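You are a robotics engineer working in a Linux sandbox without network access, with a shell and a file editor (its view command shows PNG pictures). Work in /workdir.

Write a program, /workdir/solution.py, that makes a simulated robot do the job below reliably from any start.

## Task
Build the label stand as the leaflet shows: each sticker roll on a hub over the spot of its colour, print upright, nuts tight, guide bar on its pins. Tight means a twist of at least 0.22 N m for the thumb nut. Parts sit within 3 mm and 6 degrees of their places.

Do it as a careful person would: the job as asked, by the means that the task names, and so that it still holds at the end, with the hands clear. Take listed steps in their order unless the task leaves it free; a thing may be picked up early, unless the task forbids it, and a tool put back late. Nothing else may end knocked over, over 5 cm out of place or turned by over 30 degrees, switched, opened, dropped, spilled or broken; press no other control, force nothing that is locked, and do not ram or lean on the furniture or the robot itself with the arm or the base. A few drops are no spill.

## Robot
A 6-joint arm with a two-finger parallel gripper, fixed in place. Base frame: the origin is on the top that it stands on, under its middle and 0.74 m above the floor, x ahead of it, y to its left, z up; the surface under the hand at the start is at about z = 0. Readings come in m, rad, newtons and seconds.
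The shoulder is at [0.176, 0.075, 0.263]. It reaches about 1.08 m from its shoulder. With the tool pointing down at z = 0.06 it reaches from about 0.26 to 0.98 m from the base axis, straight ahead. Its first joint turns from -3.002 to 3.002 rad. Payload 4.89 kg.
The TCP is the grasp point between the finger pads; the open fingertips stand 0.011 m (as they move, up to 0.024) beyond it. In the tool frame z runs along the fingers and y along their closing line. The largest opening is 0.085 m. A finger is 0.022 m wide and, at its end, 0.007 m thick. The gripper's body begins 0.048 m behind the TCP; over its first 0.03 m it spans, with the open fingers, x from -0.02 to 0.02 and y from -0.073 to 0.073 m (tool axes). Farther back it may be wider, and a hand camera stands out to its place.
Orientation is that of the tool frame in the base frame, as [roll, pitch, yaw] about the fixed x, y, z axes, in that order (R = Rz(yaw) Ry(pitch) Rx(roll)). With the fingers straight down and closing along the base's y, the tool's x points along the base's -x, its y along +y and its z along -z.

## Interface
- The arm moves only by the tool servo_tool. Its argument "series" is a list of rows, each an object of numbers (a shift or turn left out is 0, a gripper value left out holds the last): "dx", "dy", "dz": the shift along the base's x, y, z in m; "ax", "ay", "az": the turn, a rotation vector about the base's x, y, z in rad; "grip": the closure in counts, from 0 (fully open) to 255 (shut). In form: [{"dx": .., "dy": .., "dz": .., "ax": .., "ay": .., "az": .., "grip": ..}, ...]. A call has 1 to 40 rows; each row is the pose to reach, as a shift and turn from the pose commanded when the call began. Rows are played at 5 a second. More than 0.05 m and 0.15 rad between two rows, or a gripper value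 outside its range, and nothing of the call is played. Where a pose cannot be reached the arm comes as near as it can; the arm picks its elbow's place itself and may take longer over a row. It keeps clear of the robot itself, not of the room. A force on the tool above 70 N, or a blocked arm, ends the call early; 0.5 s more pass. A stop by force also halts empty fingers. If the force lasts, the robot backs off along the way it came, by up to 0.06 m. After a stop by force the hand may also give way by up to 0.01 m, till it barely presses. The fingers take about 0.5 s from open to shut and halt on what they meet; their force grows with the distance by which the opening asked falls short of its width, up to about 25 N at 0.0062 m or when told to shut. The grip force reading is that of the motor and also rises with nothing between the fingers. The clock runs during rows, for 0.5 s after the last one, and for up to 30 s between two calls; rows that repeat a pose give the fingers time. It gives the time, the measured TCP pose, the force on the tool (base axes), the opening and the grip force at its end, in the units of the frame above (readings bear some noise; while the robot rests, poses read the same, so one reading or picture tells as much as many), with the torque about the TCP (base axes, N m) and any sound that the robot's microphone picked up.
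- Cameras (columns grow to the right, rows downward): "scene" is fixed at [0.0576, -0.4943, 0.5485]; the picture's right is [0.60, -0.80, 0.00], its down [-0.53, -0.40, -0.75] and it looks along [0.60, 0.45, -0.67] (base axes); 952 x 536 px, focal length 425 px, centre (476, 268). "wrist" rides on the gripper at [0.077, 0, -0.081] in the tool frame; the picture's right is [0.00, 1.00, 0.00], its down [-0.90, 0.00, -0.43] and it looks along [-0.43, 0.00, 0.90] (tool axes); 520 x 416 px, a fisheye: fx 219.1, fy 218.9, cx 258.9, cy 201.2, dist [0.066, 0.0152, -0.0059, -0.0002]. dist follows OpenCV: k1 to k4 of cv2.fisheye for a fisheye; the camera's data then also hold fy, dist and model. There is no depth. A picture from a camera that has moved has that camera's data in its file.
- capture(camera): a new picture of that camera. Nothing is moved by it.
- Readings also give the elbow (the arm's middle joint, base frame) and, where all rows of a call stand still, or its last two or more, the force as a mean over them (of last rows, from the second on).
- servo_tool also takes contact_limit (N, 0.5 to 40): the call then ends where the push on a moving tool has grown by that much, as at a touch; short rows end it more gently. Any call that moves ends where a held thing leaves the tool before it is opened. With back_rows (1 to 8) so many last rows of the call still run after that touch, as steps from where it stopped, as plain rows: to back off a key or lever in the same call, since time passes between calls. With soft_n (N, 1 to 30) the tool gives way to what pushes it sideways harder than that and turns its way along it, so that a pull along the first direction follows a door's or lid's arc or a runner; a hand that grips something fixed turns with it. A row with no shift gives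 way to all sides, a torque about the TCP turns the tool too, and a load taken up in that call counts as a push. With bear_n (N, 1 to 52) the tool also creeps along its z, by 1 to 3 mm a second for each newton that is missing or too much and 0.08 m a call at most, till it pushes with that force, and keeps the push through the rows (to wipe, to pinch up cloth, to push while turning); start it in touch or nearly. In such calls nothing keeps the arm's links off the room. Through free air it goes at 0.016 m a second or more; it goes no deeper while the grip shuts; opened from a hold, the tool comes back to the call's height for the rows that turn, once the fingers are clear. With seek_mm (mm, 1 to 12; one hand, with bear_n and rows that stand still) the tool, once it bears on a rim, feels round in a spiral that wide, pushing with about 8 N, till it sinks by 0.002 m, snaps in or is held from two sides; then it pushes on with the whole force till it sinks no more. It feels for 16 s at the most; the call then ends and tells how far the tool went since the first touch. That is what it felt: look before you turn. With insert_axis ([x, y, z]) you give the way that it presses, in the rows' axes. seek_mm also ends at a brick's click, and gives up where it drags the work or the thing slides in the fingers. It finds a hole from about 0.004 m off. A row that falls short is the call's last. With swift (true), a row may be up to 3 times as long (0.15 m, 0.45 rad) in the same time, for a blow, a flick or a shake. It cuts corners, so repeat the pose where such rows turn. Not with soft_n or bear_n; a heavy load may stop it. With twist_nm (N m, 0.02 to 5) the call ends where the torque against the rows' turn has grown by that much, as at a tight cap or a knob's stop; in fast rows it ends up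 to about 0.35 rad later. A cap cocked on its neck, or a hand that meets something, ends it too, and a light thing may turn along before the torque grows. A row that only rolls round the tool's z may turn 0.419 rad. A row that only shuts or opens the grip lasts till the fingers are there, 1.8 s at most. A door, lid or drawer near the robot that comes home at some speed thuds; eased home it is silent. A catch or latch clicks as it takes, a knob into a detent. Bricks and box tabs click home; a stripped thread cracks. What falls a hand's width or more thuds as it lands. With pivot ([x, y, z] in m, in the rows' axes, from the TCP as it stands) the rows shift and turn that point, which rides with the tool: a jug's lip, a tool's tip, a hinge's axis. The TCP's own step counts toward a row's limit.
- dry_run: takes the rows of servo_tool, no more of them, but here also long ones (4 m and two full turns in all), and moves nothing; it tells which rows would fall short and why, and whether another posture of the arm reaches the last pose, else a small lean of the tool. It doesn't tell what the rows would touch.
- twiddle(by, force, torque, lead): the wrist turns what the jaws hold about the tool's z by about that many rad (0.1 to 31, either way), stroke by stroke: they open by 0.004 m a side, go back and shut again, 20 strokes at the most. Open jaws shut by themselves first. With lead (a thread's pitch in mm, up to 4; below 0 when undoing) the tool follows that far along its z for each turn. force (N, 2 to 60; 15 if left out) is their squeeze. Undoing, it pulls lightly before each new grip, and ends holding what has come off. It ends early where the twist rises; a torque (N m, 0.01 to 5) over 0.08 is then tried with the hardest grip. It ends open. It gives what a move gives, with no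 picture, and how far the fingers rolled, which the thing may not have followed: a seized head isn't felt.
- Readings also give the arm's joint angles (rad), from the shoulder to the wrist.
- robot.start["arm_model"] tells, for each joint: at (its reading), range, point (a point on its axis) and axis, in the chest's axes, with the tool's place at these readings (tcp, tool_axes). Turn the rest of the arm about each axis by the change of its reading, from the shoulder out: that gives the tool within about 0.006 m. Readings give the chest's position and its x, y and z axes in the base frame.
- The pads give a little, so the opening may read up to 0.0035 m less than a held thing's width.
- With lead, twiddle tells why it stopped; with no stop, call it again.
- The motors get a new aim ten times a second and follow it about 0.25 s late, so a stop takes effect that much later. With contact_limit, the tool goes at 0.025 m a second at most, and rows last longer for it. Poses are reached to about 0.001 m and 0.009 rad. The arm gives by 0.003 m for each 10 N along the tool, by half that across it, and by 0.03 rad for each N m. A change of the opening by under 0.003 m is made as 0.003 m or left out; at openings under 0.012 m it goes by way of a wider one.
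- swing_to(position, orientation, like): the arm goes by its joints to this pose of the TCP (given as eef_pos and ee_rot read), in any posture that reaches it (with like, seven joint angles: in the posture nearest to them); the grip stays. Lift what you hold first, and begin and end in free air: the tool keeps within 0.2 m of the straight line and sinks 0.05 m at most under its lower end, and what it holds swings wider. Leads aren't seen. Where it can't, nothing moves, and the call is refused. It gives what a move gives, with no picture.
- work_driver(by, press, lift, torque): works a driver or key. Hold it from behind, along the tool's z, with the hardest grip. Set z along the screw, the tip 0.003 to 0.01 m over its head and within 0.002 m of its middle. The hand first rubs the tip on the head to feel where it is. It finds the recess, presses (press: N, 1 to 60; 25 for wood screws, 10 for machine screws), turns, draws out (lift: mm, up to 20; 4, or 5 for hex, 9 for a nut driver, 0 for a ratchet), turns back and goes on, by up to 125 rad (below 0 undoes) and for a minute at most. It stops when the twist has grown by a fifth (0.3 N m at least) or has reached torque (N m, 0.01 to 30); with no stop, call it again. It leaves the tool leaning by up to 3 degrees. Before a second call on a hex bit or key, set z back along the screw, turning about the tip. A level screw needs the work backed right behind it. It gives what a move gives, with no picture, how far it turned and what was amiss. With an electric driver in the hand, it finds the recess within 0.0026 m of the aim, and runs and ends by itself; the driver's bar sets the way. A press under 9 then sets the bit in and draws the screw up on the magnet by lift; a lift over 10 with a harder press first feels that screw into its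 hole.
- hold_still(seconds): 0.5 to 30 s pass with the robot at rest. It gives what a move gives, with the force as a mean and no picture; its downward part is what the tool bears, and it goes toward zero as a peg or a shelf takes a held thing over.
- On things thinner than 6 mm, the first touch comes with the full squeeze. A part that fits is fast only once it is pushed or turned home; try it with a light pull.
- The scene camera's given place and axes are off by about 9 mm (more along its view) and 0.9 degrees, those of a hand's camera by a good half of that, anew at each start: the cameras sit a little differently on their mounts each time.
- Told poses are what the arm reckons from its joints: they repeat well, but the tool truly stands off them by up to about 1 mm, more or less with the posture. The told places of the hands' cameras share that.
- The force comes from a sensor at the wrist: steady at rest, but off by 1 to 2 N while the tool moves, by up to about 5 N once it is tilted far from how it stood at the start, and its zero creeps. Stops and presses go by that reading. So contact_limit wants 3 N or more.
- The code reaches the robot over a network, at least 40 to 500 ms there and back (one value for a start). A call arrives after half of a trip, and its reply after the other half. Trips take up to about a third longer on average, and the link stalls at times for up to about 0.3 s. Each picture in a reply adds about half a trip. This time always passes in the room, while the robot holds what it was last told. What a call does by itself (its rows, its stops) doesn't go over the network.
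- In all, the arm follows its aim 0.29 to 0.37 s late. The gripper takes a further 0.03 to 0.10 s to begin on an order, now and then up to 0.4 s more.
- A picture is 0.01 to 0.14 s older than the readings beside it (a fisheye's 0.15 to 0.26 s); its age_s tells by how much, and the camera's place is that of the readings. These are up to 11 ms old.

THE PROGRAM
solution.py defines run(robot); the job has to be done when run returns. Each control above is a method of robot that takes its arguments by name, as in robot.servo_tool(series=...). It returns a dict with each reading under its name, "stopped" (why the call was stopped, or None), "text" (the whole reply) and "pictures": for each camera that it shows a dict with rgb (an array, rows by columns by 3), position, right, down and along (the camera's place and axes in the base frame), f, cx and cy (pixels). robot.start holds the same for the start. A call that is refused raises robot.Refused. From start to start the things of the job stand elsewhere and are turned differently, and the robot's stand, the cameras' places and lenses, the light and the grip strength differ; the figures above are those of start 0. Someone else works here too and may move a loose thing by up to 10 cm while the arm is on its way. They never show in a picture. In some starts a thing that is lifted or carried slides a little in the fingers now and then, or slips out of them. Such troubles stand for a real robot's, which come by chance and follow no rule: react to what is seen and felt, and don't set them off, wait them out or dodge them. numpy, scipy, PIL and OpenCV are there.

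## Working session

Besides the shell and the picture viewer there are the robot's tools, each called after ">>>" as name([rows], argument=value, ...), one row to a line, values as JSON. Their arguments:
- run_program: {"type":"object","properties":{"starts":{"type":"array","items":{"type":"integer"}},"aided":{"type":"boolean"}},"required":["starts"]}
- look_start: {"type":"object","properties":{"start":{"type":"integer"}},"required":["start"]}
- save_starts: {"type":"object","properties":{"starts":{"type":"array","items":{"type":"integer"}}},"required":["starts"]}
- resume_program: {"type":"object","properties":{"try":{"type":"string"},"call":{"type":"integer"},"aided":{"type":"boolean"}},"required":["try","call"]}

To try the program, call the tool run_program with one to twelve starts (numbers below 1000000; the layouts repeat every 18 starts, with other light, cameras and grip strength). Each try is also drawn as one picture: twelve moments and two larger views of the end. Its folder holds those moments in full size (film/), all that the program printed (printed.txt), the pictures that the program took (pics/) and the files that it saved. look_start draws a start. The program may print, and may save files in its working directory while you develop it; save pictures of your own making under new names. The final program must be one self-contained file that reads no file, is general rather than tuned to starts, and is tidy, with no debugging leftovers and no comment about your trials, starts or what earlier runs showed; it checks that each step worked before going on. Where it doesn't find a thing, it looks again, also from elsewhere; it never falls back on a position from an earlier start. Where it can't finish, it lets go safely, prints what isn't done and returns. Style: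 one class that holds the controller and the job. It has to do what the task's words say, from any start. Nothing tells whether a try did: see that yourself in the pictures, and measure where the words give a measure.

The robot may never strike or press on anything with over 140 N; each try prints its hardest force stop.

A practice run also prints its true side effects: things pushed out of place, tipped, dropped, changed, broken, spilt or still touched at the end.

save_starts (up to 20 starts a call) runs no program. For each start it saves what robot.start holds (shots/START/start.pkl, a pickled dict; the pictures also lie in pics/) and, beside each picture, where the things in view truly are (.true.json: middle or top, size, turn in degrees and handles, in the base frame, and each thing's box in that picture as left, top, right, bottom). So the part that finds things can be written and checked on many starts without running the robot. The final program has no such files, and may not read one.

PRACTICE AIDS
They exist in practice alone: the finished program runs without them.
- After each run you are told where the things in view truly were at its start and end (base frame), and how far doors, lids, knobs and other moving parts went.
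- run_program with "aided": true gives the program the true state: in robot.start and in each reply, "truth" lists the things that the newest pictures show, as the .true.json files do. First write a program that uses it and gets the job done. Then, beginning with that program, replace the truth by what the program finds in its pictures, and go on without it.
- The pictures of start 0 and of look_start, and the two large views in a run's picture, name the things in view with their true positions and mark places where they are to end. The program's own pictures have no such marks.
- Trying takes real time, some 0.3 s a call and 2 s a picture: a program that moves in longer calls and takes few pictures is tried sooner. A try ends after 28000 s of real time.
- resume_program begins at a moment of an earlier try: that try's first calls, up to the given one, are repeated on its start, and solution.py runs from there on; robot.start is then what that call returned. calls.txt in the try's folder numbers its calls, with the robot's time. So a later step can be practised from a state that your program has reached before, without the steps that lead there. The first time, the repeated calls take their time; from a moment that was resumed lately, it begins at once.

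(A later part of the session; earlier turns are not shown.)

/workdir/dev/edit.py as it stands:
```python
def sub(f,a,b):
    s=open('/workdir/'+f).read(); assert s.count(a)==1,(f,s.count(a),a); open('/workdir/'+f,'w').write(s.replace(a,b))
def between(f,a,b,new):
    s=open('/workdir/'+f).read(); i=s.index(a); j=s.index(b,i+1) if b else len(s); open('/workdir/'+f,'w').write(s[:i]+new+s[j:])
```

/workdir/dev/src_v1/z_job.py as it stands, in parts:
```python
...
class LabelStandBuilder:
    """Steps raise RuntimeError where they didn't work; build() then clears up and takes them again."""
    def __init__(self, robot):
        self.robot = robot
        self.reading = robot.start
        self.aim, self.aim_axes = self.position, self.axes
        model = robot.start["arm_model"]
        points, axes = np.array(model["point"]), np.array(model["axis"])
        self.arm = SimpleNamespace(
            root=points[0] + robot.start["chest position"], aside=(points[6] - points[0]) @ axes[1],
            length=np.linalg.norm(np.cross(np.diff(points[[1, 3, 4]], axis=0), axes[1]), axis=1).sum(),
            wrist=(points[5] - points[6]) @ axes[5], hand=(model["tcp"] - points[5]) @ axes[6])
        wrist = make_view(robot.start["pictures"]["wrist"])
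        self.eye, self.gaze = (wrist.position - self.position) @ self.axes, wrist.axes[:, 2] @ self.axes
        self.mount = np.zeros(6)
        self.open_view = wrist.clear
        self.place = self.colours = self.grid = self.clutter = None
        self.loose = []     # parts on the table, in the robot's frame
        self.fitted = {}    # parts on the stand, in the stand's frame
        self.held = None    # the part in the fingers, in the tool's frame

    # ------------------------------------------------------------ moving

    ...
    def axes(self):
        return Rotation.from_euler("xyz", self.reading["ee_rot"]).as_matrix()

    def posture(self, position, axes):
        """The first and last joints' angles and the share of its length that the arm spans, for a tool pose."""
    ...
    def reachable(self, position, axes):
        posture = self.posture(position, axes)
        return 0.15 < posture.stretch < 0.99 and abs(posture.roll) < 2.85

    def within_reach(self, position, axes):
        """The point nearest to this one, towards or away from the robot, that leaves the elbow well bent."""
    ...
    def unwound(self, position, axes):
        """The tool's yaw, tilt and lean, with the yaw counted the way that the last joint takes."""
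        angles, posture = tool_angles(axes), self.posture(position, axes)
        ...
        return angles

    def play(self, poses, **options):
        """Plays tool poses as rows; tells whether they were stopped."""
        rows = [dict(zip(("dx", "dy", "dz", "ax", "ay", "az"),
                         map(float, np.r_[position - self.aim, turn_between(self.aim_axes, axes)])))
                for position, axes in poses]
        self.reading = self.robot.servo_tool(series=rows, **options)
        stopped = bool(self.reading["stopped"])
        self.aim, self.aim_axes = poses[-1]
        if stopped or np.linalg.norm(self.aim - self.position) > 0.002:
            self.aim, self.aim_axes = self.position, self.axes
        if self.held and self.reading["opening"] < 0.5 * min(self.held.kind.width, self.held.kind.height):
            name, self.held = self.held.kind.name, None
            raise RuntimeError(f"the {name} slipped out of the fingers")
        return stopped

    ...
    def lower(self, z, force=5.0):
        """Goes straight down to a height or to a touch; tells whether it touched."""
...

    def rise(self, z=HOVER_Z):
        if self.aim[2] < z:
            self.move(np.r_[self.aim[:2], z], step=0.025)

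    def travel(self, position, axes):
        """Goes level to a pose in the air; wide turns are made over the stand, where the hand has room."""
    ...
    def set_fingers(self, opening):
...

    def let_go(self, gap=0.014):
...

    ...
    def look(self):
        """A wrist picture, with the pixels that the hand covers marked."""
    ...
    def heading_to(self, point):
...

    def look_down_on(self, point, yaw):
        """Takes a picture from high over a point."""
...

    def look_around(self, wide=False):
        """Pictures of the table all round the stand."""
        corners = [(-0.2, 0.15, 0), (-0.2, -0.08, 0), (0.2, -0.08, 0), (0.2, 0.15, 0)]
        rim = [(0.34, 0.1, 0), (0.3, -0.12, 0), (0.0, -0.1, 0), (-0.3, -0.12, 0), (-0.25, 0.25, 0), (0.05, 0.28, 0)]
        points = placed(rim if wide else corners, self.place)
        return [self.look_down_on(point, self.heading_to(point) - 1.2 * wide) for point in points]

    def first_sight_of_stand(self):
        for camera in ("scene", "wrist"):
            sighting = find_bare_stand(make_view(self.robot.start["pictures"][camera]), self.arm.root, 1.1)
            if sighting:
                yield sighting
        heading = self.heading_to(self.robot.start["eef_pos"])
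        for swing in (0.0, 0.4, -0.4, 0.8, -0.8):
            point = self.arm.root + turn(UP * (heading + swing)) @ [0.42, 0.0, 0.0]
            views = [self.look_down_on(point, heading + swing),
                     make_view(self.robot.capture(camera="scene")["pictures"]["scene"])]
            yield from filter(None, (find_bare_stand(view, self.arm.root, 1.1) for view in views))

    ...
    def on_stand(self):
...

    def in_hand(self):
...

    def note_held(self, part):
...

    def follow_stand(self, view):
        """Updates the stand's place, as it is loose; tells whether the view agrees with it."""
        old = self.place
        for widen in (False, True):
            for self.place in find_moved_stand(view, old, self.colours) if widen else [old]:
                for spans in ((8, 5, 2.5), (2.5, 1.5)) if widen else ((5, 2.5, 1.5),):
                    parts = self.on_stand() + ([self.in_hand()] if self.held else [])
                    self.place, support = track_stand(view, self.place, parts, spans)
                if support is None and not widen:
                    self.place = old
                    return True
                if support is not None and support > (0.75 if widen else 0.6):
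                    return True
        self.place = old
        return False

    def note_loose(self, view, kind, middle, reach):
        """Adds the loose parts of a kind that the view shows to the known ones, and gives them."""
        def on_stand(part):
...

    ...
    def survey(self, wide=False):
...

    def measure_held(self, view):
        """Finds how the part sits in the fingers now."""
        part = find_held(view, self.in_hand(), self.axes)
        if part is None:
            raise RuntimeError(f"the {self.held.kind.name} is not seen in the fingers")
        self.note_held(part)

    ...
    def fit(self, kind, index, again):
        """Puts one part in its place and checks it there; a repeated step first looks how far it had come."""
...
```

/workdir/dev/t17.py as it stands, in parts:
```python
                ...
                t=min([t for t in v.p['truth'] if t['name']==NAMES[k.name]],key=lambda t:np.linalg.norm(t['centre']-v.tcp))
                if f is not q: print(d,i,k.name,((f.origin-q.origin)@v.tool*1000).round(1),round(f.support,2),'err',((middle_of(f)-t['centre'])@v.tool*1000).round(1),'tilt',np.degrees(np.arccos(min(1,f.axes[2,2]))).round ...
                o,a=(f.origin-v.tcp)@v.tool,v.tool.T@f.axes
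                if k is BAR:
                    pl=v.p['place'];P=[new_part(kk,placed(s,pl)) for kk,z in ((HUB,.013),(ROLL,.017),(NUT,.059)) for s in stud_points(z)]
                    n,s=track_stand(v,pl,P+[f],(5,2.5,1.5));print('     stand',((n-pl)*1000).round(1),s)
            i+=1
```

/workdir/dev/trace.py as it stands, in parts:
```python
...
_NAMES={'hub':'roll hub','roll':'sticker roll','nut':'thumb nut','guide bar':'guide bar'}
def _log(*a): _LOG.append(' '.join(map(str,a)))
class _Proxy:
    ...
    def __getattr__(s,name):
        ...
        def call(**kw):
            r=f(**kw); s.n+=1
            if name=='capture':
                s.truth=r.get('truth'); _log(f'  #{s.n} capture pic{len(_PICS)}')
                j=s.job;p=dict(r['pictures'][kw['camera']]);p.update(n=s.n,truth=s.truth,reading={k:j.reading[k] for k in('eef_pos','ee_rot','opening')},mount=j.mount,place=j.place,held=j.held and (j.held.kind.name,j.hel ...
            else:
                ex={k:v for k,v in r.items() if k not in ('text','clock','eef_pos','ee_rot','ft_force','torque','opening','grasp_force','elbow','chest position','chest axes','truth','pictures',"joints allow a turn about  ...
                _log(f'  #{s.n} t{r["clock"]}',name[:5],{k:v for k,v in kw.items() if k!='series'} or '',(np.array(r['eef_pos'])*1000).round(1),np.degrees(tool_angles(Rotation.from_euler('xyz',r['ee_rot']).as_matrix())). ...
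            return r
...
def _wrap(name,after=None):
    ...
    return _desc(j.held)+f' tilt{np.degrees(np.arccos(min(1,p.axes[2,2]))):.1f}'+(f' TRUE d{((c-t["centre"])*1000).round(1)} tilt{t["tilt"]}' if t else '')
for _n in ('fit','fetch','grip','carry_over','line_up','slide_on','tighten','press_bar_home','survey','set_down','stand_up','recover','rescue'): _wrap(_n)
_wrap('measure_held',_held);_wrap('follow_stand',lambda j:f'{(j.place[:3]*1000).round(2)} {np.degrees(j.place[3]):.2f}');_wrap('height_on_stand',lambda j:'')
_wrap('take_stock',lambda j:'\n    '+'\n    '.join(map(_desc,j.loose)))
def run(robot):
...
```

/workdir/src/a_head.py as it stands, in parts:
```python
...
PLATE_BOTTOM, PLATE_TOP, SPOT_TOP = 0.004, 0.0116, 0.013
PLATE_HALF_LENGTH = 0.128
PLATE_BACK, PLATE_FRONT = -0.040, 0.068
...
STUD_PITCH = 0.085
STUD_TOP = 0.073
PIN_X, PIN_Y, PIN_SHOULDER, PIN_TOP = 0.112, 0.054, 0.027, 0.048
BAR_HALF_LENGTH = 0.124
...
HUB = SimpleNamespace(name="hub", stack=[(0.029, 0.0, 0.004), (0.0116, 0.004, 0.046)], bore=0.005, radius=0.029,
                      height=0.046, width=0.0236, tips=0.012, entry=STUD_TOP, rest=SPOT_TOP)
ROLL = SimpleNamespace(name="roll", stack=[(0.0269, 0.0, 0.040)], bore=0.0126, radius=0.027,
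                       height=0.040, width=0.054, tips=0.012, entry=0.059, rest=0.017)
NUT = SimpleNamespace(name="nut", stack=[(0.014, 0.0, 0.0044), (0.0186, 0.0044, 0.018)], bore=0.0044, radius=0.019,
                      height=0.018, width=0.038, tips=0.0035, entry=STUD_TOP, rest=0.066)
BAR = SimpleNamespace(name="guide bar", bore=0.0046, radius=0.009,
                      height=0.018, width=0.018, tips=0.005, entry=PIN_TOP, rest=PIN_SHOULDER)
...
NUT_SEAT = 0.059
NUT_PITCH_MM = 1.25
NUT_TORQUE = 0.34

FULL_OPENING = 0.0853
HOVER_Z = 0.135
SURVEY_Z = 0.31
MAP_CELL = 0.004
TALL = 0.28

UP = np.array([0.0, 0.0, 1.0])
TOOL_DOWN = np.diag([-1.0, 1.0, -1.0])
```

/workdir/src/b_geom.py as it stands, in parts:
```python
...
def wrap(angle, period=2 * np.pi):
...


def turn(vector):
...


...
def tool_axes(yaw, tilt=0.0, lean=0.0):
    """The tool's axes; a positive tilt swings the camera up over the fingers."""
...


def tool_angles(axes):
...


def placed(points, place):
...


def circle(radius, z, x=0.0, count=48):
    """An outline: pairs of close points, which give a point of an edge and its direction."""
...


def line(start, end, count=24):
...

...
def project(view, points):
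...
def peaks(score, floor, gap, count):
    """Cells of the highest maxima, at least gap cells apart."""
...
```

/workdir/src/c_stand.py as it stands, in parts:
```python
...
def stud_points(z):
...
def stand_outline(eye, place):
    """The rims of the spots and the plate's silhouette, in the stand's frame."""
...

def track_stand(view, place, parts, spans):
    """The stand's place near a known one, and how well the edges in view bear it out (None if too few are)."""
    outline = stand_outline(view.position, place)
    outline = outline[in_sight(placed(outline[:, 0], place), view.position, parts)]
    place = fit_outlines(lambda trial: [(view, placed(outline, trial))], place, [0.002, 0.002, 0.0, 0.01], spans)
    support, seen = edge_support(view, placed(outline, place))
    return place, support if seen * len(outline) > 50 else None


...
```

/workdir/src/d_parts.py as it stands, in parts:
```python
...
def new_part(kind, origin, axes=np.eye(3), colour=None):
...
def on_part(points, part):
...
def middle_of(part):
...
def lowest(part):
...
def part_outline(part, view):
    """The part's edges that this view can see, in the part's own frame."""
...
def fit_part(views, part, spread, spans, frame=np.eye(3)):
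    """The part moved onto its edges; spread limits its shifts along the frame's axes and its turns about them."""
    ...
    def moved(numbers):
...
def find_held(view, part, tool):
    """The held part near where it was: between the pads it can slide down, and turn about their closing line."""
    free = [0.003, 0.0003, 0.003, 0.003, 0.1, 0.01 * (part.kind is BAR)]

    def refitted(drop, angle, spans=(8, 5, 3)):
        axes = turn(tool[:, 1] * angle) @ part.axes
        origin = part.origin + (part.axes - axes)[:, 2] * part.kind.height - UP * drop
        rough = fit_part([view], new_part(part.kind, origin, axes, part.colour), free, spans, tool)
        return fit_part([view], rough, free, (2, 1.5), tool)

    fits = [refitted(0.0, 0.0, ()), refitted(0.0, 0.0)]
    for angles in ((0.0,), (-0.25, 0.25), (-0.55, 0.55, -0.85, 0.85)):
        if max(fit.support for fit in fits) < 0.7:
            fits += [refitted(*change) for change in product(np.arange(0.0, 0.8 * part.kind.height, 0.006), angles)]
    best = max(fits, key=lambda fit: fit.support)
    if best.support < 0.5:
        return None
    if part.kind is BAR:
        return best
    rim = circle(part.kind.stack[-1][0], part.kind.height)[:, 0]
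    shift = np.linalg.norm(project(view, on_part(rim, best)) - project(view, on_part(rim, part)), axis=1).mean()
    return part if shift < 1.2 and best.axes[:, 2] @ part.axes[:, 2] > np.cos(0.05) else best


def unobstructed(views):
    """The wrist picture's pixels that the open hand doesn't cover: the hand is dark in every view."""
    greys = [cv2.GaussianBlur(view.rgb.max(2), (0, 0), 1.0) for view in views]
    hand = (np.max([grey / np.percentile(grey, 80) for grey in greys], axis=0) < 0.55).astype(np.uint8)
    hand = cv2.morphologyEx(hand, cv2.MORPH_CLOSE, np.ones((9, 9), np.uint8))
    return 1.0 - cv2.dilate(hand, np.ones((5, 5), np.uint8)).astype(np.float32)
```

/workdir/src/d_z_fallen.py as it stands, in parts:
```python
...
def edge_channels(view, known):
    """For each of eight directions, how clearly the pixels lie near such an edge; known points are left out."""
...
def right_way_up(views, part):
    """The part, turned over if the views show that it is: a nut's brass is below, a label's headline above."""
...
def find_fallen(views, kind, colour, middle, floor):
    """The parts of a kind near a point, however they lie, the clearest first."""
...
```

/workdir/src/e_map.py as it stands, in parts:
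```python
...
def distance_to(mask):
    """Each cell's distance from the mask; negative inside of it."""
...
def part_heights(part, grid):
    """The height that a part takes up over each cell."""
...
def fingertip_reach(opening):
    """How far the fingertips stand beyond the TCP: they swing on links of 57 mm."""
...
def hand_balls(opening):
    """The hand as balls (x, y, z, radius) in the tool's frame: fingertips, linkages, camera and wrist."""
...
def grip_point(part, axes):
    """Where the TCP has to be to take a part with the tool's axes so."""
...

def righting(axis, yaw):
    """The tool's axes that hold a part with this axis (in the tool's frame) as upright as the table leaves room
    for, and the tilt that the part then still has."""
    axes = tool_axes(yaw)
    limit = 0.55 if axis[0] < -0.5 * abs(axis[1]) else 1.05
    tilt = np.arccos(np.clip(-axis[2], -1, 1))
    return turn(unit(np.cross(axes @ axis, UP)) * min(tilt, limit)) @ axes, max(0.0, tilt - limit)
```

```bash
cd /workdir && python3 - <<'EOF'
exec(open('dev/edit.py').read())
between('src/d_parts.py','    fits = [refitted(0.0, 0.0, ())','def unobstructed','''    fits = [refitted(0.0, 0.0, ())]
    if part.kind is not BAR and fits[0].support > 0.5:
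        rim = circle(part.kind.stack[-1][0], part.kind.height)[:, 0]
        shift = np.linalg.norm(project(view, on_part(rim, fits[0])) - project(view, on_part(rim, part)), axis=1)
        if shift.mean() < 1.5:
            return part
    for angles in ((0.0,), (-0.25, 0.25), (-0.55, 0.55, -0.85, 0.85)):
        fits += [refitted(*change) for change in product(np.arange(0.0, 0.8 * part.kind.height, 0.005), angles)]
        best = max(fits, key=lambda fit: fit.support - 0.3 * np.linalg.norm(fit.axes[:, 2] - part.axes[:, 2]))
        if best.support > 0.65:
            break
    return best if best.support > 0.5 else None


''')
sub('src/c_stand.py','def track_stand(view, place, parts, spans):','def track_stand(view, place, parts, spans, twist):')
sub('src/c_stand.py','[0.002, 0.002, 0.0, 0.01], spans)','[0.002, 0.002, 0.0, twist], spans)')
sub('dev/t17.py','(5,2.5,1.5));','(5,2.5,1.5),.0003);')
sub('dev/t17.py','if k is BAR:','if 0:')
sub('dev/t17.py','if f is not q:','if f is not q and k is not BAR:')
EOF
python3 dev/t17.py 010_start0 010_start1 010_start2 010_start3 010_start4 010_start5 009_start5; sed -n 1,140p src/z_job.py | grep -n "def " | tr '\n' ' '
```

```text
010_start3 51 roll [ 0.7 -0.2  0.2] 0.84 err [ 0.3 -0.2 -0.9] tilt 0.3 1
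010_start4 28 hub [-0.7  0.4  2.9] 0.72 err [ 0.1 -0.3 -0.4] tilt 1.0 0
010_start4 29 hub [-2.5 -0.2  5. ] 0.79 err [ 0.4 -0.1 -0.1] tilt 3.0 2
010_start5 24 hub [-26.   -0.2  14.8] 0.77 err [-0.3  0.3  1. ] tilt 43.2 43
009_start5 27 hub [-17.8   0.2  19.5] 0.68 err [-0.6 -0.5  1. ] tilt 1.1 1
009_start5 67 roll [ 1.2 -0.1  0.2] 0.92 err [-0.2 -0.3 -0.2] tilt 0.2 0
6:    def __init__(self, robot): 28:    def position(self): 32:    def axes(self): 35:    def posture(self, position, axes): 46:    def reachable(self, position, axes): 50:    def within_reach(self, position, axes): 60:    def unwound(self, position, axes): 66:    def play(self, poses, **options): 81:    def move(self, position, axes=None, step=0.04): 95:    def lower(self, z, force=5.0): 100:    def rise(self, z=HOVER_Z): 104:    def travel(self, position, axes): 117:    def set_fingers(self, opening): 121:    def let_go(self, gap=0.014): 127:    def look(self): 
```

```bash
cd /workdir && python3 - <<'EOF'
exec(open('dev/edit.py').read())
between('src/e_map.py','def righting',None,'''def upright_tilt(kind, axes):
    """The tool's tilt at which a part with these axes, in the tool's frame, stands upright."""
    return np.arctan(axes[2, 0] / axes[0, 0]) if kind is BAR else np.arctan2(axes[0, 2], -axes[2, 2])


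def squared_up(part, position, axes):
    """The part as the closing pads leave it: midway between them and flat against them."""
    across, along = axes[:, 1], part.axes[:, 0 if part.kind is BAR else 2]
    turned = turn(np.cross(across, along) * (across @ along)) @ part.axes
    if part.kind is BAR:
        turned = turned @ turn([wrap(np.arctan2(across @ turned[:, 2], across @ turned[:, 1]), np.pi / 2), 0.0, 0.0])
    middle = middle_of(part) - across * ((middle_of(part) - position) @ across)
    return new_part(part.kind, middle - turned[:, 2] * part.kind.height / 2, turned, part.colour)


''')
sub('src/a_head.py','TALL = 0.28\n','MAP_LEVELS = np.array([0.002, 0.015, 0.032, 0.05, 0.065, 0.09])\nTALL = 0.28\nTILT_RANGE = (-0.55, 1.05)\n')
sub('src/a_head.py','FULL_OPENING = 0.0853\n','FULL_OPENING = 0.0853\nFINGER_GAP = 0.014\n')
J='src/z_job.py'
sub(J,'''        self.held = None    # the part in the fingers, in the tool's frame
''','''        self.held = None    # the part in the fingers, in the tool's frame
        self.left_at = self.position    # where the hand last had to do with a part
''')
sub(J,'and abs(posture.roll) < 2.85','and abs(posture.roll) < 2.85 and posture.forearm_end[2] > 0.15')
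sub(J,'''            name, self.held = self.held.kind.name, None
''','''            name, self.held, self.left_at = self.held.kind.name, None, self.position
''')
between(J,'    def move(','    def lower(','''    def path(self, start, end, step):
        """Tool poses along a straight way between two."""
        first, last = self.unwound(*start), self.unwound(*end)
        count = int(max(np.linalg.norm(end[0] - start[0]) / step, np.abs(last - first).sum() / 0.14)) + 1
        return [(start[0] + share * (end[0] - start[0]), tool_axes(*(first + share * (last - first))))
                for share in np.r_[(np.arange(count) + 0.5) / count, 1.0, 1.0]]

    def move(self, position, axes=None, step=0.04):
        """Goes straight through free air."""
        end = (np.array(position, float), self.aim_axes if axes is None else axes)
        poses = self.path((self.aim, self.aim_axes), end, min(step, 0.025) if self.held else step)
        for start in range(0, len(poses), 20):
            if self.play(poses[start:start + 20]):
                raise RuntimeError(f"a move was stopped: {self.reading['stopped']}")
        if np.linalg.norm(end[0] - self.position) > 0.004:
            raise RuntimeError("the arm fell short of a pose")

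''')
sub(J,'if self.aim[2] < z:','if self.aim[2] < z - 0.002:')
between(J,'    def travel(','    def set_fingers(','''    def travel(self, position, axes):
        """Goes level to a pose in the air; where something tall is near, it turns over or in front of the stand."""
        height = max(self.aim[2], position[2])
        self.rise(min(height, 0.2))
        start, end = (self.aim, self.aim_axes), (position, axes)
        if height > position[2] + 0.002:
            end = (self.within_reach(np.r_[position[:2], height], axes), axes)
        routes = [[start, end]]
        for point in placed([[0.0, 0.02, 0.0], [0.0, 0.14, 0.0]], self.place):
            turning = [(self.within_reach(np.r_[point[:2], height], held), held) for held in (self.aim_axes, axes)]
            routes.append([start, *turning, end])
        rooms = self.room_map()

        def clearance(route):
            poses = [pose for leg in zip(route, route[1:]) for pose in self.path(*leg, 0.03)]
            return min(0.04, *(self.gaps(rooms[[-1] * len(rooms)], pose, FULL_OPENING).min() for pose in poses))

        for pose in (routes[0] if height > TALL else max(routes, key=clearance))[1:]:
            self.move(*pose)
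        if end[0] is not position:
            self.move(position, axes)

''')
between(J,'    def let_go(','    # ----','''    def let_go(self, gap=FINGER_GAP):
        self.held, self.left_at = None, self.position
        self.set_fingers(self.reading["opening"] + gap)

''')
between(J,'    def look_around(','    def first_sight_of_stand','''    def sites(self, wide):
        """Points spread over the table round the stand."""
        corners = [(-0.2, 0.15, 0), (-0.2, -0.08, 0), (0.2, -0.08, 0), (0.2, 0.15, 0)]
        rim = [(0.34, 0.1, 0), (0.3, -0.12, 0), (0.0, -0.1, 0), (-0.3, -0.12, 0), (-0.25, 0.25, 0), (0.05, 0.28, 0)]
        return placed(rim if wide else corners, self.place)

    def look_around(self, wide=False):
        return [self.look_down_on(point, self.heading_to(point) - 1.2 * wide) for point in self.sites(wide)]

    def look_from_three_sides(self, point):
        """Pictures of a point for finding a fallen part, with what is known to be there left out."""
        yaw = self.heading_to(point)
        eyes = placed([(-0.19, 0.0, 0.0), (0.03, 0.14, 0.0), (0.03, -0.14, 0.0)], np.r_[point, yaw])
        views = [self.look_down_on(eye, yaw) for eye in eyes]
        for view in views:
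            view.blockers = self.on_stand()
            known = [on_part(part_outline(part, view), part) for part in view.blockers + self.loose]
            known.append(placed(stand_outline(view.position, self.place), self.place))
            view.channels = edge_channels(view, np.concatenate(known)[:, 0])
        return views

''')
sub(J,'track_stand(view, self.place, parts, spans)','track_stand(view, self.place, parts, spans, 0.01 * (widen or not self.held))')
between(J,'    def measure_held(',None,'''    def search(self, kind, colour):
        """Finds a part that has got out of place, and the views that show it; looks first where it was left."""
        def unknown(views, middle):
            for part in find_fallen(views, kind, colour, middle, self.place[2]):
                if not any(np.linalg.norm(middle_of(part) - middle_of(other)) < 0.012
                           for other in self.loose + self.on_stand() if other.kind is kind):
                    return part
            return None

        for site in [self.left_at, *self.sites(False), *self.sites(True)]:
            views = self.look_from_three_sides(site)
            for offset in sorted(product((0.0, -0.1, 0.1), repeat=2), key=np.linalg.norm):
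                part, near = unknown(views, site[:2] + offset), views
                if part and any(offset):
                    near = self.look_from_three_sides(middle_of(part))
                    part = unknown(near, middle_of(part))
                if part:
                    return part, near
        return None, []

    def measure_held(self, view):
        """Finds how the part sits in the fingers now."""
        part = find_held(view, self.in_hand(), self.axes)
        if part is None:
            raise RuntimeError(f"the {self.held.kind.name} is not seen in the fingers")
        self.note_held(part)

    # ------------------------------------------------------------ planning

    def known_heights(self, without=None):
        local = (self.grid - self.place[:3]) @ turn(UP * self.place[3])
        x, y = np.abs(local[..., 0]), local[..., 1]
        layers = [PLATE_TOP * ((x < PLATE_HALF_LENGTH) & (y > PLATE_BACK) & (y < PLATE_FRONT)),
                  PIN_TOP * (np.hypot(x - PIN_X, y - PIN_Y) < 0.008),
                  STUD_TOP * (np.minimum(np.hypot(x, y), np.hypot(x - STUD_PITCH, y)) < 0.006)]
        parts = [part for part in self.loose + self.on_stand() if part is not without]
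        return np.max(layers + [part_heights(part, self.grid) for part in parts], axis=0)

    def room_map(self, without=None):
        """For each of the map's levels, the cells' distances from whatever stands higher."""
        heights = np.maximum(self.known_heights(without), self.clutter)
        return np.array([distance_to(heights > level) for level in MAP_LEVELS])

    def gaps(self, rooms, pose, opening):
        """The room beside each of the hand's balls and, last, beside the end of the forearm."""
        balls = hand_balls(opening)
        centres = np.r_[balls[:, :3] @ pose[1].T + pose[0], [self.posture(*pose).forearm_end]]
        radii = np.r_[balls[:, 3], 0.0]
        columns, rows = np.round((centres - self.grid[0, 0])[:, :2] / MAP_CELL).astype(int).clip(0, len(self.grid) - 1).T
        levels = np.maximum(np.searchsorted(MAP_LEVELS, centres[:, 2] - radii) - 1, 0)
        return np.where(centres[:, 2] - radii > self.place[2], rooms[levels, rows, columns] - radii, -0.1)

    def roomiest(self, poses, opening, without=None, surcharge=lambda axes: 0.0):
        """Of several tool poses, the one in reach that leaves the hand most room and needs least turning."""
        rooms = self.room_map(without)
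        wanted = np.r_[0.01 + 0.5 * hand_balls(opening)[:, 3], 0.02]
        yaw = self.unwound(self.aim, self.aim_axes)[0]

        def cost(pose):
            crowding = np.sum(np.clip(1 - self.gaps(rooms, pose, opening) / wanted, 0, None) ** 2)
            turning = abs(self.unwound(*pose)[0] - yaw)
            return crowding + 0.2 * turning + 12 * np.arccos(min(1.0, -pose[1][2, 2])) + surcharge(pose[1])

        poses = [(position, axes) for position, axes in poses
                 if self.reachable(position, axes) and self.reachable(np.r_[position[:2], HOVER_Z + 0.015], axes)]
        if not poses:
            raise RuntimeError("a place is out of the arm's reach")
        return min(poses, key=cost)

    def plan_grip(self, part):
        """The tool's axes for taking a part. It is tilted to reach far, or so that it can right a fallen part."""
        def tilt_left(axes):
            tilt = upright_tilt(part.kind, axes.T @ part.axes)
            return 30 * max(0.0, abs(tilt - np.clip(tilt, *TILT_RANGE)) - 0.3)

        along = part.axes[:, 0 if part.kind is BAR else 2]
        yaws = np.arctan2(along[1], along[0]) + np.linspace(0, 2 * np.pi, 2 if part.kind is BAR else 48, endpoint=False)
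        options = [tool_axes(yaw, tilt) for yaw, tilt in product(yaws, np.arange(-4, 8) * 0.15)]
        poses = [(grip_point(part, axes), axes) for axes in options if abs(axes[:, 1] @ along) < 0.1]
        return self.roomiest(poses, part.kind.width + FINGER_GAP, part, tilt_left)[1]

    def pose_for(self, point, yaw):
        """The tool's pose that stands the held part on a point, as upright as the hand can hold it."""
        held = self.held
        axes = tool_axes(yaw, np.clip(upright_tilt(held.kind, held.axes), *TILT_RANGE))
        if held.kind is BAR:
            along = axes @ held.axes[:, 0]
            axes = turn(UP * wrap(self.place[3] - np.arctan2(along[1], along[0]), np.pi)) @ axes
        part = new_part(held.kind, axes @ held.origin, axes @ held.axes)
        return point - np.r_[middle_of(part)[:2], lowest(part)], axes

    def free_spot(self):
        """A point of the table near the stand with room for the held part and the hand."""
        room = self.room_map()[0].astype(np.float32)
        if self.held.kind is BAR:
            ends = placed([[-BAR_HALF_LENGTH, 0, 0], [BAR_HALF_LENGTH, 0, 0]], self.place * [0, 0, 0, 1])[:, :2]
            stroke = cv2.line(np.zeros((65, 65), np.uint8), *np.round(ends / MAP_CELL + 32).astype(int).tolist(), 1)
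            room = cv2.erode(room, stroke)
        reach = np.linalg.norm((self.grid - self.arm.root)[..., :2], axis=-1)
        score = np.minimum(room, 0.1) - 0.15 * np.linalg.norm(self.grid - placed([0.0, 0.1, 0.0], self.place), axis=-1)
        return self.grid[peaks(score - (np.abs(reach - 0.6) > 0.22), -9.0, 1, 1)[0]]

    # ------------------------------------------------------------ taking parts

    def choose(self, kind, colour):
        for wide in (None, False, True):
            if wide is not None:
                self.survey(wide)
            parts = [part for part in self.loose if part.kind is kind and part.colour == colour]
            if parts:
                return min(parts, key=lambda part: np.linalg.norm(part.origin - self.arm.root))
        raise RuntimeError(f"no loose {kind.name} is to be seen")

    def hover_over(self, part):
        axes = self.plan_grip(part)
        target = grip_point(part, axes)
        self.travel(np.r_[target[:2], max(HOVER_Z, target[2] + 0.07)], axes)

    def fetch(self, kind, colour):
        """Takes a part from the table, looking at it again on the way in case that it was moved."""
        for _ in range(4):
            part = self.choose(kind, colour)
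            self.hover_over(part)
            self.loose = [other for other in self.loose if other is not part]
            self.left_at = part.origin
            for seen in self.note_loose(self.look(), kind, part.origin, 0.16):
                if (np.linalg.norm(seen.origin - part.origin) < 0.01 and abs(seen.axes[:, 0] @ part.axes[:, 1]) < 0.05
                        and seen.colour == colour):
                    self.loose = [other for other in self.loose if other is not seen]
                    if self.grip(seen):
                        return
                    break
        raise RuntimeError(f"the {kind.name} could not be taken")

    def retrieve(self, kind, colour):
        """Takes a part that was dropped or set aside; one that has fallen over is first stood up on the table."""
        for _ in range(6):
            part, views = self.search(kind, colour)
            if not part:
                return
            self.clutter *= (distance_to(part_heights(part, self.grid) > 0) > 0.015) | (self.clutter >= TALL)
            self.left_at = middle_of(part)
            self.hover_over(part)
            close = self.look()
            close.blockers = self.on_stand()
            if self.grip(fit_part(views + [close], part, [0.003] * 3 + [0.05] * 3, (3, 2, 1.5))):
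                if self.in_hand().axes[2, 2] > 0.995:
                    return
                self.clear_up()
        raise RuntimeError(f"the {kind.name} could not be stood up")

    def grip(self, part):
        """Goes down on a part that lies under the hand and takes it; tells whether it is held."""
        kind, axes = part.kind, self.aim_axes
        if kind is BAR:
            axes = turn(UP * wrap(np.arctan2(part.axes[1, 0], part.axes[0, 0]) - tool_angles(axes)[0], np.pi)) @ axes
        spread = [0.003, 0.003, 0.0, 0.0, 0.0, 0.02 * (kind is BAR)]
        target = grip_point(part, axes)
        self.set_fingers(kind.width + FINGER_GAP)
        self.move(np.r_[target[:2], self.aim[2]], axes)
        blocked = self.lower(target[2] + 0.04)
        view = self.look()
        view.blockers = self.on_stand()
        part = fit_part([view], part, spread, (6, 3, 1.5))
        if not blocked and part.support > 0.45:
            target = grip_point(part, axes)
            self.move(np.r_[target[:2], self.aim[2]])
            self.lower(target[2])
            if self.position[2] < target[2] + 0.4 * (kind.height - kind.tips):
                self.set_fingers(0.0)
                if abs(self.reading["opening"] - kind.width + 0.001) < 0.004:
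                    view = self.look()
                    part = fit_part([view], squared_up(part, self.position, self.axes), spread, (6, 3, 1.5))
                    self.note_held(right_way_up([view], part))
                    return True
                self.set_fingers(kind.width + FINGER_GAP)
        self.rise()
        self.set_fingers(FULL_OPENING)
        return False

    # ------------------------------------------------------------ placing parts

    def lift(self):
        """Raises the held part so that it clears the stand even if it slides down to the fingertips."""
        slide = self.held.kind.height - self.held.kind.tips
        self.rise(self.aim[2] + self.place[2] + NUT_SEAT + NUT.height + slide - lowest(self.in_hand()))

    def carry_over(self, point):
        yaws = tool_angles(self.aim_axes)[0] + np.linspace(-np.pi, np.pi, 24, endpoint=False)
        position, axes = self.roomiest([self.pose_for(point, yaw) for yaw in yaws], self.held.kind.width + FINGER_GAP)
        self.lift()
        self.travel(np.r_[position[:2], self.aim[2]], axes)

    def line_up(self, seat):
        """Holds the part just over its peg, by what the camera shows of both."""
        above = np.r_[seat[:2], self.held.kind.entry + 0.006]
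        yaw = tool_angles(self.aim_axes)[0]
        for _ in range(5):
            view = self.look()
            self.measure_held(view)
            if not self.follow_stand(view):
                raise RuntimeError("the stand is not where it was")
            position, axes = self.pose_for(placed(above, self.place), yaw)
            near = np.linalg.norm(position - self.position) < 0.003
            self.move(np.r_[position[:2], max(position[2], self.aim[2])], axes, step=0.02)
            if near and self.in_hand().axes[2, 2] > 0.999:
                return
            self.lower(position[2])
        raise RuntimeError(f"the {self.held.kind.name} could not be lined up")

    def slide_on(self, seat):
        """Lowers the held part over its peg, feeling for the bore if need be, and lets it go."""
        kind = self.held.kind
        # The linkage would meet the middle nut, so the bar slides the last of its way by itself.
        aim = self.place[2] + seat[2] + (0.006 if kind is BAR else -0.003)

        def entered():
            self.lower(self.aim[2] + aim - self.in_hand().origin[2])
            return self.place[2] + kind.entry - self.in_hand().origin[2] > min(0.012, 0.7 * (kind.entry - kind.rest))

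        if not entered():
            self.play([(self.aim, self.aim_axes)] * 3, bear_n=8, seek_mm=3)
            self.aim, self.aim_axes = self.position, self.axes
            if not entered():
                raise RuntimeError(f"the {kind.name} didn't go over its peg")
        self.let_go(FINGER_GAP / 2 if kind is BAR else FINGER_GAP)

    def set_down(self):
        """Puts the held part on a free spot of the table."""
        spot = self.free_spot()
        self.rise(HOVER_Z + 0.015)
        self.carry_over(spot)
        self.lower(self.aim[2] + spot[2] - 0.01 - lowest(self.in_hand()))
        part = self.in_hand()
        self.let_go()
        if part.kind is BAR and abs(part.axes[2, 2]) < 0.5:
            self.tip_bar_over()

    def tip_bar_over(self):
        """Turns the bar that lies between the fingers onto its next face, with a pad against its upper edge."""
        opening, side = 0.06, self.aim_axes[:, 1]
        start = self.aim + side * (opening / 2 - BAR.radius - 0.001)
        start[2] = self.place[2] + BAR.height - 0.003 + fingertip_reach(opening)
        self.set_fingers(opening)
        self.move(start, tool_axes(tool_angles(self.aim_axes)[0]), step=0.01)
        self.move(start + side * 0.01 + UP * 0.004, step=0.002)
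        self.move(start + side * 0.026 + UP * 0.004, step=0.002)

    def height_on_stand(self, kind, colour, seat):
        """Looks how high a part sits over its seat; None where it isn't seen there."""
        self.rise()
        above = np.r_[placed(seat, self.place)[:2], HOVER_Z]
        yaws = tool_angles(self.aim_axes)[0] + np.linspace(-np.pi, np.pi, 12, endpoint=False)
        if kind is NUT:
            yaws = [self.posture(above, TOOL_DOWN).heading + 1.2]
        self.travel(*self.roomiest([(above, tool_axes(yaw)) for yaw in yaws], FULL_OPENING))
        self.set_fingers(FULL_OPENING)
        view = self.look()
        if not self.follow_stand(view):
            self.survey()
            raise RuntimeError("the stand was moved")
        home = placed(seat, self.place)
        if kind is BAR:
            view.blockers = [part for part in self.on_stand() if part.kind is not BAR]
        fits = [fit_part([view], new_part(kind, home + UP * rise, turn(UP * self.place[3]), colour),
                         [0.0003, 0.0003, 0.004, 0.0, 0.0, 0.0], (4, 2, 1.5)) for rise in (0.0, 0.006)]
        best = max(fits, key=lambda part: part.support)
        if best.support < 0.44 or np.linalg.norm((best.origin - home)[:2]) > 0.003:
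            return None
        return best.origin[2] - home[2]

    def tighten(self, point):
        """Runs the nut down its thread, from an upright tool on the stud's axis, till it is tight."""
        target = grip_point(new_part(NUT, point), self.aim_axes)
        self.set_fingers(NUT.width + FINGER_GAP)
        self.move(target + UP * 0.025, step=0.02)
        if self.lower(target[2]):
            raise RuntimeError("the fingers didn't get round the nut")
        for _ in range(5):
            self.reading = self.robot.twiddle(by=6 * np.pi, force=15, torque=NUT_TORQUE, lead=NUT_PITCH_MM)
            self.aim, self.aim_axes = self.position, self.axes
            if self.reading["stopped"]:
                break
        if "torque asked" not in (self.reading["stopped"] or ""):
            raise RuntimeError("the nut didn't come tight")

    def press_bar_home(self):
        """Feels with the fingertips, between the rolls, that the bar lies on both shoulders."""
        tops = placed([[x * STUD_PITCH, PIN_Y, BAR.rest + BAR.height + fingertip_reach(0.0)] for x in (-0.5, 0.5)],
                      self.place)
        _, axes = self.roomiest([(tops[0], tool_axes(self.place[3] + half)) for half in (0.0, np.pi)], 0.0)
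        self.set_fingers(0.0)
        for top in tops:
            self.travel(top + UP * 0.04, axes)
            if not self.lower(top[2] - 0.005) or abs(self.position[2] - top[2]) > 0.0025:
                raise RuntimeError("the guide bar doesn't lie on its pins' shoulders")

    # ------------------------------------------------------------ the job

    def fit(self, kind, index, again):
        """Puts one part in its place and checks it there; a repeated step first looks how far it had come."""
        colour = self.colours[index] if kind is ROLL else None
        seat = np.array([0.0, PIN_Y, kind.rest]) if kind is BAR else stud_points(kind.rest)[index]
        home = np.r_[seat[:2], NUT_SEAT] if kind is NUT else seat

        def on_peg(allowed=seat[2] - home[2] + 0.004):
            self.fitted[kind.name, index] = new_part(kind, home, colour=colour)
            height = self.height_on_stand(kind, colour, home)
            if height is None or height > allowed:
                del self.fitted[kind.name, index]
                return None
            return placed(home + UP * height, self.place)

        point = on_peg() if again else None
        if point is None:
            if again:
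                self.retrieve(kind, colour)
            if not self.held:
                self.fetch(kind, colour)
            if self.in_hand().axes[2, 2] < 0.9:
                raise RuntimeError(f"the {kind.name} is the wrong way up")
            self.lift()
            self.measure_held(self.look())
            self.carry_over(placed(seat, self.place))
            self.line_up(seat)
            self.slide_on(seat)
            point = on_peg()
        if point is not None and kind is NUT:
            self.tighten(point)
            point = on_peg(0.0035)
        if point is None:
            raise RuntimeError(f"the {kind.name} doesn't sit in its place")
        if kind is BAR:
            self.press_bar_home()

    def clear_up(self):
        """Frees the hand and lifts it."""
        try:
            if self.held:
                self.set_down()
        except RuntimeError as trouble:
            print(f"While setting a part down, {trouble}.")
            if self.held:
                self.lower(fingertip_reach(0.0))
                self.let_go()
        self.rise()
        self.set_fingers(FULL_OPENING)

    def build(self):
        steps = [*product((HUB, ROLL, NUT), range(3)), (BAR, 1)]
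        failures = 0
        while steps and failures < 6:
            try:
                if failures:
                    self.clear_up()
                if self.clutter is None:
                    if not any(map(self.study_stand, self.first_sight_of_stand())):
                        raise RuntimeError("the stand was not found")
                    failures = 0
                self.fit(*steps[0], again=failures > 0)
                steps, failures = steps[1:], 0
            except (RuntimeError, self.robot.Refused) as trouble:
                print(f"Step for the {steps[0][0].name}: {trouble}.")
                failures += 1
        try:
            self.clear_up()
            self.move(self.within_reach(np.r_[self.aim[:2], SURVEY_Z], self.aim_axes))
        except (RuntimeError, self.robot.Refused) as trouble:
            print(f"While drawing the hand back, {trouble}.")
        print("Not done: " + ", ".join(kind.name for kind, _ in steps) if steps else "The label stand is built.")


def run(robot):
    LabelStandBuilder(robot).build()
''')
T='dev/trace.py'
sub(T,"'set_down','stand_up','recover','rescue'","'set_down','retrieve','hover_over','tip_bar_over','look_from_three_sides'")
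sub(T,"_wrap('take_stock'","_wrap('search',lambda j:' TRUE '+str([(t['name'][-4:],t['centre'],t['tilt']) for t in j.robot.truth or [] if t['name'] in _NAMES.values() and np.linalg.norm((t['centre']-j.left_at)[:2])<.15 and (t['tilt']>2 or t['centre'][2] not in (.036,.037,.068))]))\n_wrap('take_stock'")
sub(T,"place=j.place,","place=j.place,known=[(p.kind.name,p.origin,p.axes,p.colour,k<len(j.loose)) for k,p in enumerate(j.loose+(j.on_stand() if j.fitted else []))],")
EOF
cat > dev/drop.py <<'EOF'

# ======================= development only: lets parts fall near the stand, to exercise the recovery
_rng=np.random.default_rng()
_line_up=LabelStandBuilder.line_up;_done=set()
def _dropping(self,seat):
    k=self.held.kind;key=(k.name,round(seat[0],3))
    if key not in _done and (k is BAR or _rng.random()<0.7):
        _done.add(key);a=_rng.uniform(0,2*np.pi);d=_rng.uniform(0.012,0.07)*np.array([np.cos(a),np.sin(a),0])
        if k is BAR: d=turn(UP*self.place[3])@[_rng.uniform(-.03,.03),_rng.uniform(-.11,0.02),0]
        self.move(self.aim+d);_log('DROP',k.name,d.round(3));self.let_go(0.02);self.robot.hold_still(seconds=1.0)
        raise RuntimeError('test drop')
    _done.add(key)
    return _line_up(self,seat)
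LabelStandBuilder.line_up=_dropping
_print=print
def print(*a):
    if 'test drop' not in str(a): _print(*a)
EOF
./build.sh dev/trace.py dev/drop.py
```

```text
built
```

>>> run_program(starts=[6,7,8,9], aided=true)

```text
start 6: the program ran to its end; ended at 1338 s after 602 calls; force stops 0; side effects: none; picture: runs/011_start6/film.png
truly, at the start (base frame, m): roll hub middle [0.715, -0.209, 0.023], turned 122.0 degrees; sticker roll middle [0.481, -0.011, 0.02], turned 170.0 degrees; roll hub middle [0.723, -0.328, 0.023], turned 92.0 degrees; sticker roll middle [0.292, -0.287, 0.02], turned 48.0 degrees; roll hub middle [0.842, -0.28, 0.023], turned -87.0 degrees; sticker roll middle [0.353, -0.09, 0.02], turned 74.0 degrees; guide bar middle [0.55, -0.381, 0.009], turned 173.0 degrees; thumb nut middle [0.821, -0.094, 0.009], turned 32.0 degrees; thumb nut middle [0.336, -0.38, 0.009], turned -27.0 degrees; thumb nut middle [0.447, -0.153, 0.009], turned 29.0 degrees; battery pack middle [0.185, -0.375, 0.011], turned 176.0 degrees; battery pack middle [0.1, -0.375, 0.011], turned 179.0 degrees; leaflet middle [0.532, -0.536, 0.133], turned 175.0 degrees; leaflet middle [-0.15, -0.564, 0.133], turned -180.0 degrees; handheld scanner middle [0.195, -0.235, 0.011], turned -179.0 degrees; handheld scanner middle [0.11, -0.235, 0.011], turned -178.0 degrees
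truly, at the end (base frame, m): roll hub middle [0.446, -0.242, 0.032], turned -164.0 degrees; sticker roll middle [0.481, -0.011, 0.02], turned 170.0 degrees; roll hub middle [0.723, -0.328, 0.023], turned 92.0 degrees; sticker roll middle [0.292, -0.287, 0.02], turned 48.0 degrees; roll hub middle [0.842, -0.28, 0.023], turned -87.0 degrees; sticker roll middle [0.353, -0.09, 0.02], turned 74.0 degrees; guide bar middle [0.55, -0.381, 0.009], turned 173.0 degrees; thumb nut middle [0.821, -0.094, 0.009], turned 32.0 degrees; thumb nut middle [0.336, -0.38, 0.009], turned -27.0 degrees; thumb nut middle [0.447, -0.153, 0.009], turned 29.0 degrees; label stand base middle [0.53, -0.27, 0.037], turned -180.0 degrees; leaflet middle [0.532, -0.536, 0.133], turned 175.0 degrees; handheld scanner middle [0.195, -0.235, 0.011], turned -179.0 degrees; battery pack middle [0.185, -0.375, 0.011], turned 176.0 degrees
Step for the hub: the hub could not be stood up.
Step for the hub: the hub could not be stood up.
Step for the hub: the hub could not be stood up.
Step for the hub: the hub could not be stood up.
Step for the hub: the hub could not be stood up.
Not done: hub, hub, hub, roll, roll, roll, nut, nut, nut, guide bar

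start 7: the program ran to its end; ended at 1307 s after 522 calls; force stops 0; side effects: none; picture: runs/011_start7/film.png
truly, at the start (base frame, m): roll hub middle [0.726, -0.353, 0.023], turned 129.0 degrees; sticker roll middle [0.285, -0.136, 0.02], turned 166.0 degrees; roll hub middle [0.866, -0.262, 0.023], turned 97.0 degrees; sticker roll middle [0.294, -0.267, 0.02], turned -173.0 degrees; roll hub middle [0.713, -0.165, 0.023], turned 99.0 degrees; sticker roll middle [0.386, -0.024, 0.02], turned -11.0 degrees; guide bar middle [0.548, -0.351, 0.009], turned 161.0 degrees; thumb nut middle [0.792, -0.258, 0.009], turned 8.0 degrees; thumb nut middle [0.559, -0.039, 0.009], turned -76.0 degrees; thumb nut middle [0.414, -0.096, 0.009], turned -103.0 degrees; label stand base middle [0.53, -0.22, 0.037], turned -180.0 degrees
truly, at the end (base frame, m): roll hub middle [0.529, -0.232, 0.036], turned 153.0 degrees; sticker roll middle [0.613, -0.235, 0.037], turned -148.0 degrees; roll hub middle [0.613, -0.234, 0.036], turned 97.0 degrees; sticker roll middle [0.529, -0.232, 0.037], turned -176.0 degrees; roll hub middle [0.443, -0.231, 0.036], turned 99.0 degrees; sticker roll middle [0.442, -0.231, 0.037], turned -87.0 degrees; guide bar middle [0.548, -0.351, 0.009], turned 161.0 degrees; thumb nut middle [0.522, -0.184, 0.032], turned -8.0 degrees; thumb nut middle [0.529, -0.233, 0.068], turned -90.0 degrees; thumb nut middle [0.444, -0.232, 0.068], turned -109.0 degrees; handheld scanner middle [0.195, -0.185, 0.011], turned -179.0 degrees; handheld scanner middle [0.11, -0.185, 0.011], turned -178.0 degrees; battery pack middle [0.185, -0.325, 0.011], turned 176.0 degrees; battery pack middle [0.1, -0.325, 0.011], turned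 179.0 degrees
Step for the hub: the hub slipped out of the fingers.
Step for the nut: the arm fell short of a pose.
Step for the nut: the arm fell short of a pose.
Step for the nut: the arm fell short of a pose.
Step for the nut: the arm fell short of a pose.
Step for the nut: the arm fell short of a pose.
Not done: nut, guide bar

start 8: the program ran to its end; ended at 2901 s after 1219 calls; force stops 0; side effects: none; picture: runs/011_start8/film.png
truly, at the start (base frame, m): roll hub middle [0.181, 0.761, 0.023], turned 93.0 degrees; sticker roll middle [0.062, 0.483, 0.02], turned 40.0 degrees; roll hub middle [0.07, 0.646, 0.023], turned 64.0 degrees; sticker roll middle [0.485, 0.315, 0.02], turned 4.0 degrees; roll hub middle [0.393, 0.861, 0.023], turned 71.0 degrees; sticker roll middle [0.06, 0.324, 0.02], turned 174.0 degrees; guide bar middle [0.352, 0.495, 0.009], turned -90.0 degrees; thumb nut middle [0.18, 0.886, 0.009], turned -158.0 degrees; thumb nut middle [0.048, 0.737, 0.009], turned -56.0 degrees; thumb nut middle [0.162, 0.38, 0.009], turned 7.0 degrees; label stand base middle [0.27, 0.58, 0.037], turned -90.0 degrees; handheld scanner middle [0.235, 0.245, 0.011], turned -89.0 degrees
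truly, at the end (base frame, m): roll hub middle [0.282, 0.578, 0.036], turned 101.0 degrees; sticker roll middle [0.283, 0.664, 0.037], turned 38.0 degrees; roll hub middle [0.28, 0.493, 0.036], turned 45.0 degrees; sticker roll middle [0.281, 0.577, 0.037], turned -49.0 degrees; roll hub middle [0.283, 0.663, 0.036], turned 68.0 degrees; sticker roll middle [0.28, 0.493, 0.037], turned 173.0 degrees; guide bar middle [0.228, 0.58, 0.036], turned -91.0 degrees; thumb nut middle [0.283, 0.663, 0.068], turned -176.0 degrees; thumb nut middle [0.282, 0.578, 0.068], turned -2.0 degrees; thumb nut middle [0.281, 0.493, 0.068], turned -8.0 degrees; label stand base middle [0.268, 0.579, 0.037], turned -91.0 degrees; leaflet middle [0.564, 0.58, 0.133], turned -90.0 degrees
Step for the roll: the roll slipped out of the fingers.
Step for the roll: the arm fell short of a pose.
Step for the roll: the arm fell short of a pose.
Step for the roll: the arm fell short of a pose.
Step for the guide bar: the guide bar could not be stood up.
While setting a part down, the guide bar slipped out of the fingers.
Step for the guide bar: the guide bar could not be stood up.
Step for the guide bar: the guide bar doesn't lie on its pins' shoulders.
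While setting a part down, the guide bar slipped out of the fingers.
The label stand is built.

start 9: the program ran to its end; ended at 1529 s after 806 calls; force stops 0; side effects: none; picture: runs/011_start9/film.png
truly, at the start (base frame, m): roll hub middle [0.532, -0.415, 0.023], turned -142.0 degrees; sticker roll middle [0.323, -0.244, 0.02], turned 65.0 degrees; roll hub middle [0.601, 0.004, 0.023], turned 162.0 degrees; sticker roll middle [0.497, -0.101, 0.02], turned 169.0 degrees; roll hub middle [0.817, -0.335, 0.023], turned -118.0 degrees; sticker roll middle [0.316, -0.158, 0.02], turned -169.0 degrees; guide bar middle [0.349, -0.411, 0.009], turned 179.0 degrees; thumb nut middle [0.377, 0.005, 0.009], turned -101.0 degrees; thumb nut middle [0.593, -0.144, 0.009], turned 118.0 degrees; thumb nut middle [0.396, -0.073, 0.009], turned -7.0 degrees
truly, at the end (base frame, m): roll hub middle [0.444, -0.284, 0.036], turned -116.0 degrees; sticker roll middle [0.323, -0.244, 0.02], turned 65.0 degrees; roll hub middle [0.614, -0.284, 0.036], turned -86.0 degrees; sticker roll middle [0.498, -0.093, 0.02], turned 169.0 degrees; roll hub middle [0.53, -0.285, 0.036], turned -118.0 degrees; sticker roll middle [0.491, -0.147, 0.027], turned 85.0 degrees; guide bar middle [0.349, -0.411, 0.009], turned 179.0 degrees; thumb nut middle [0.377, 0.005, 0.009], turned -101.0 degrees; thumb nut middle [0.593, -0.144, 0.009], turned 118.0 degrees; thumb nut middle [0.396, -0.073, 0.009], turned -7.0 degrees; label stand base middle [0.53, -0.27, 0.037], turned 180.0 degrees; handheld scanner middle [0.195, -0.235, 0.011], turned -179.0 degrees
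Step for the roll: the roll could not be stood up.
Step for the roll: the roll could not be stood up.
Step for the roll: the roll could not be stood up.
Step for the roll: the roll could not be stood up.
Step for the roll: the roll could not be stood up.
Not done: roll, roll, roll, nut, nut, nut, guide bar
```

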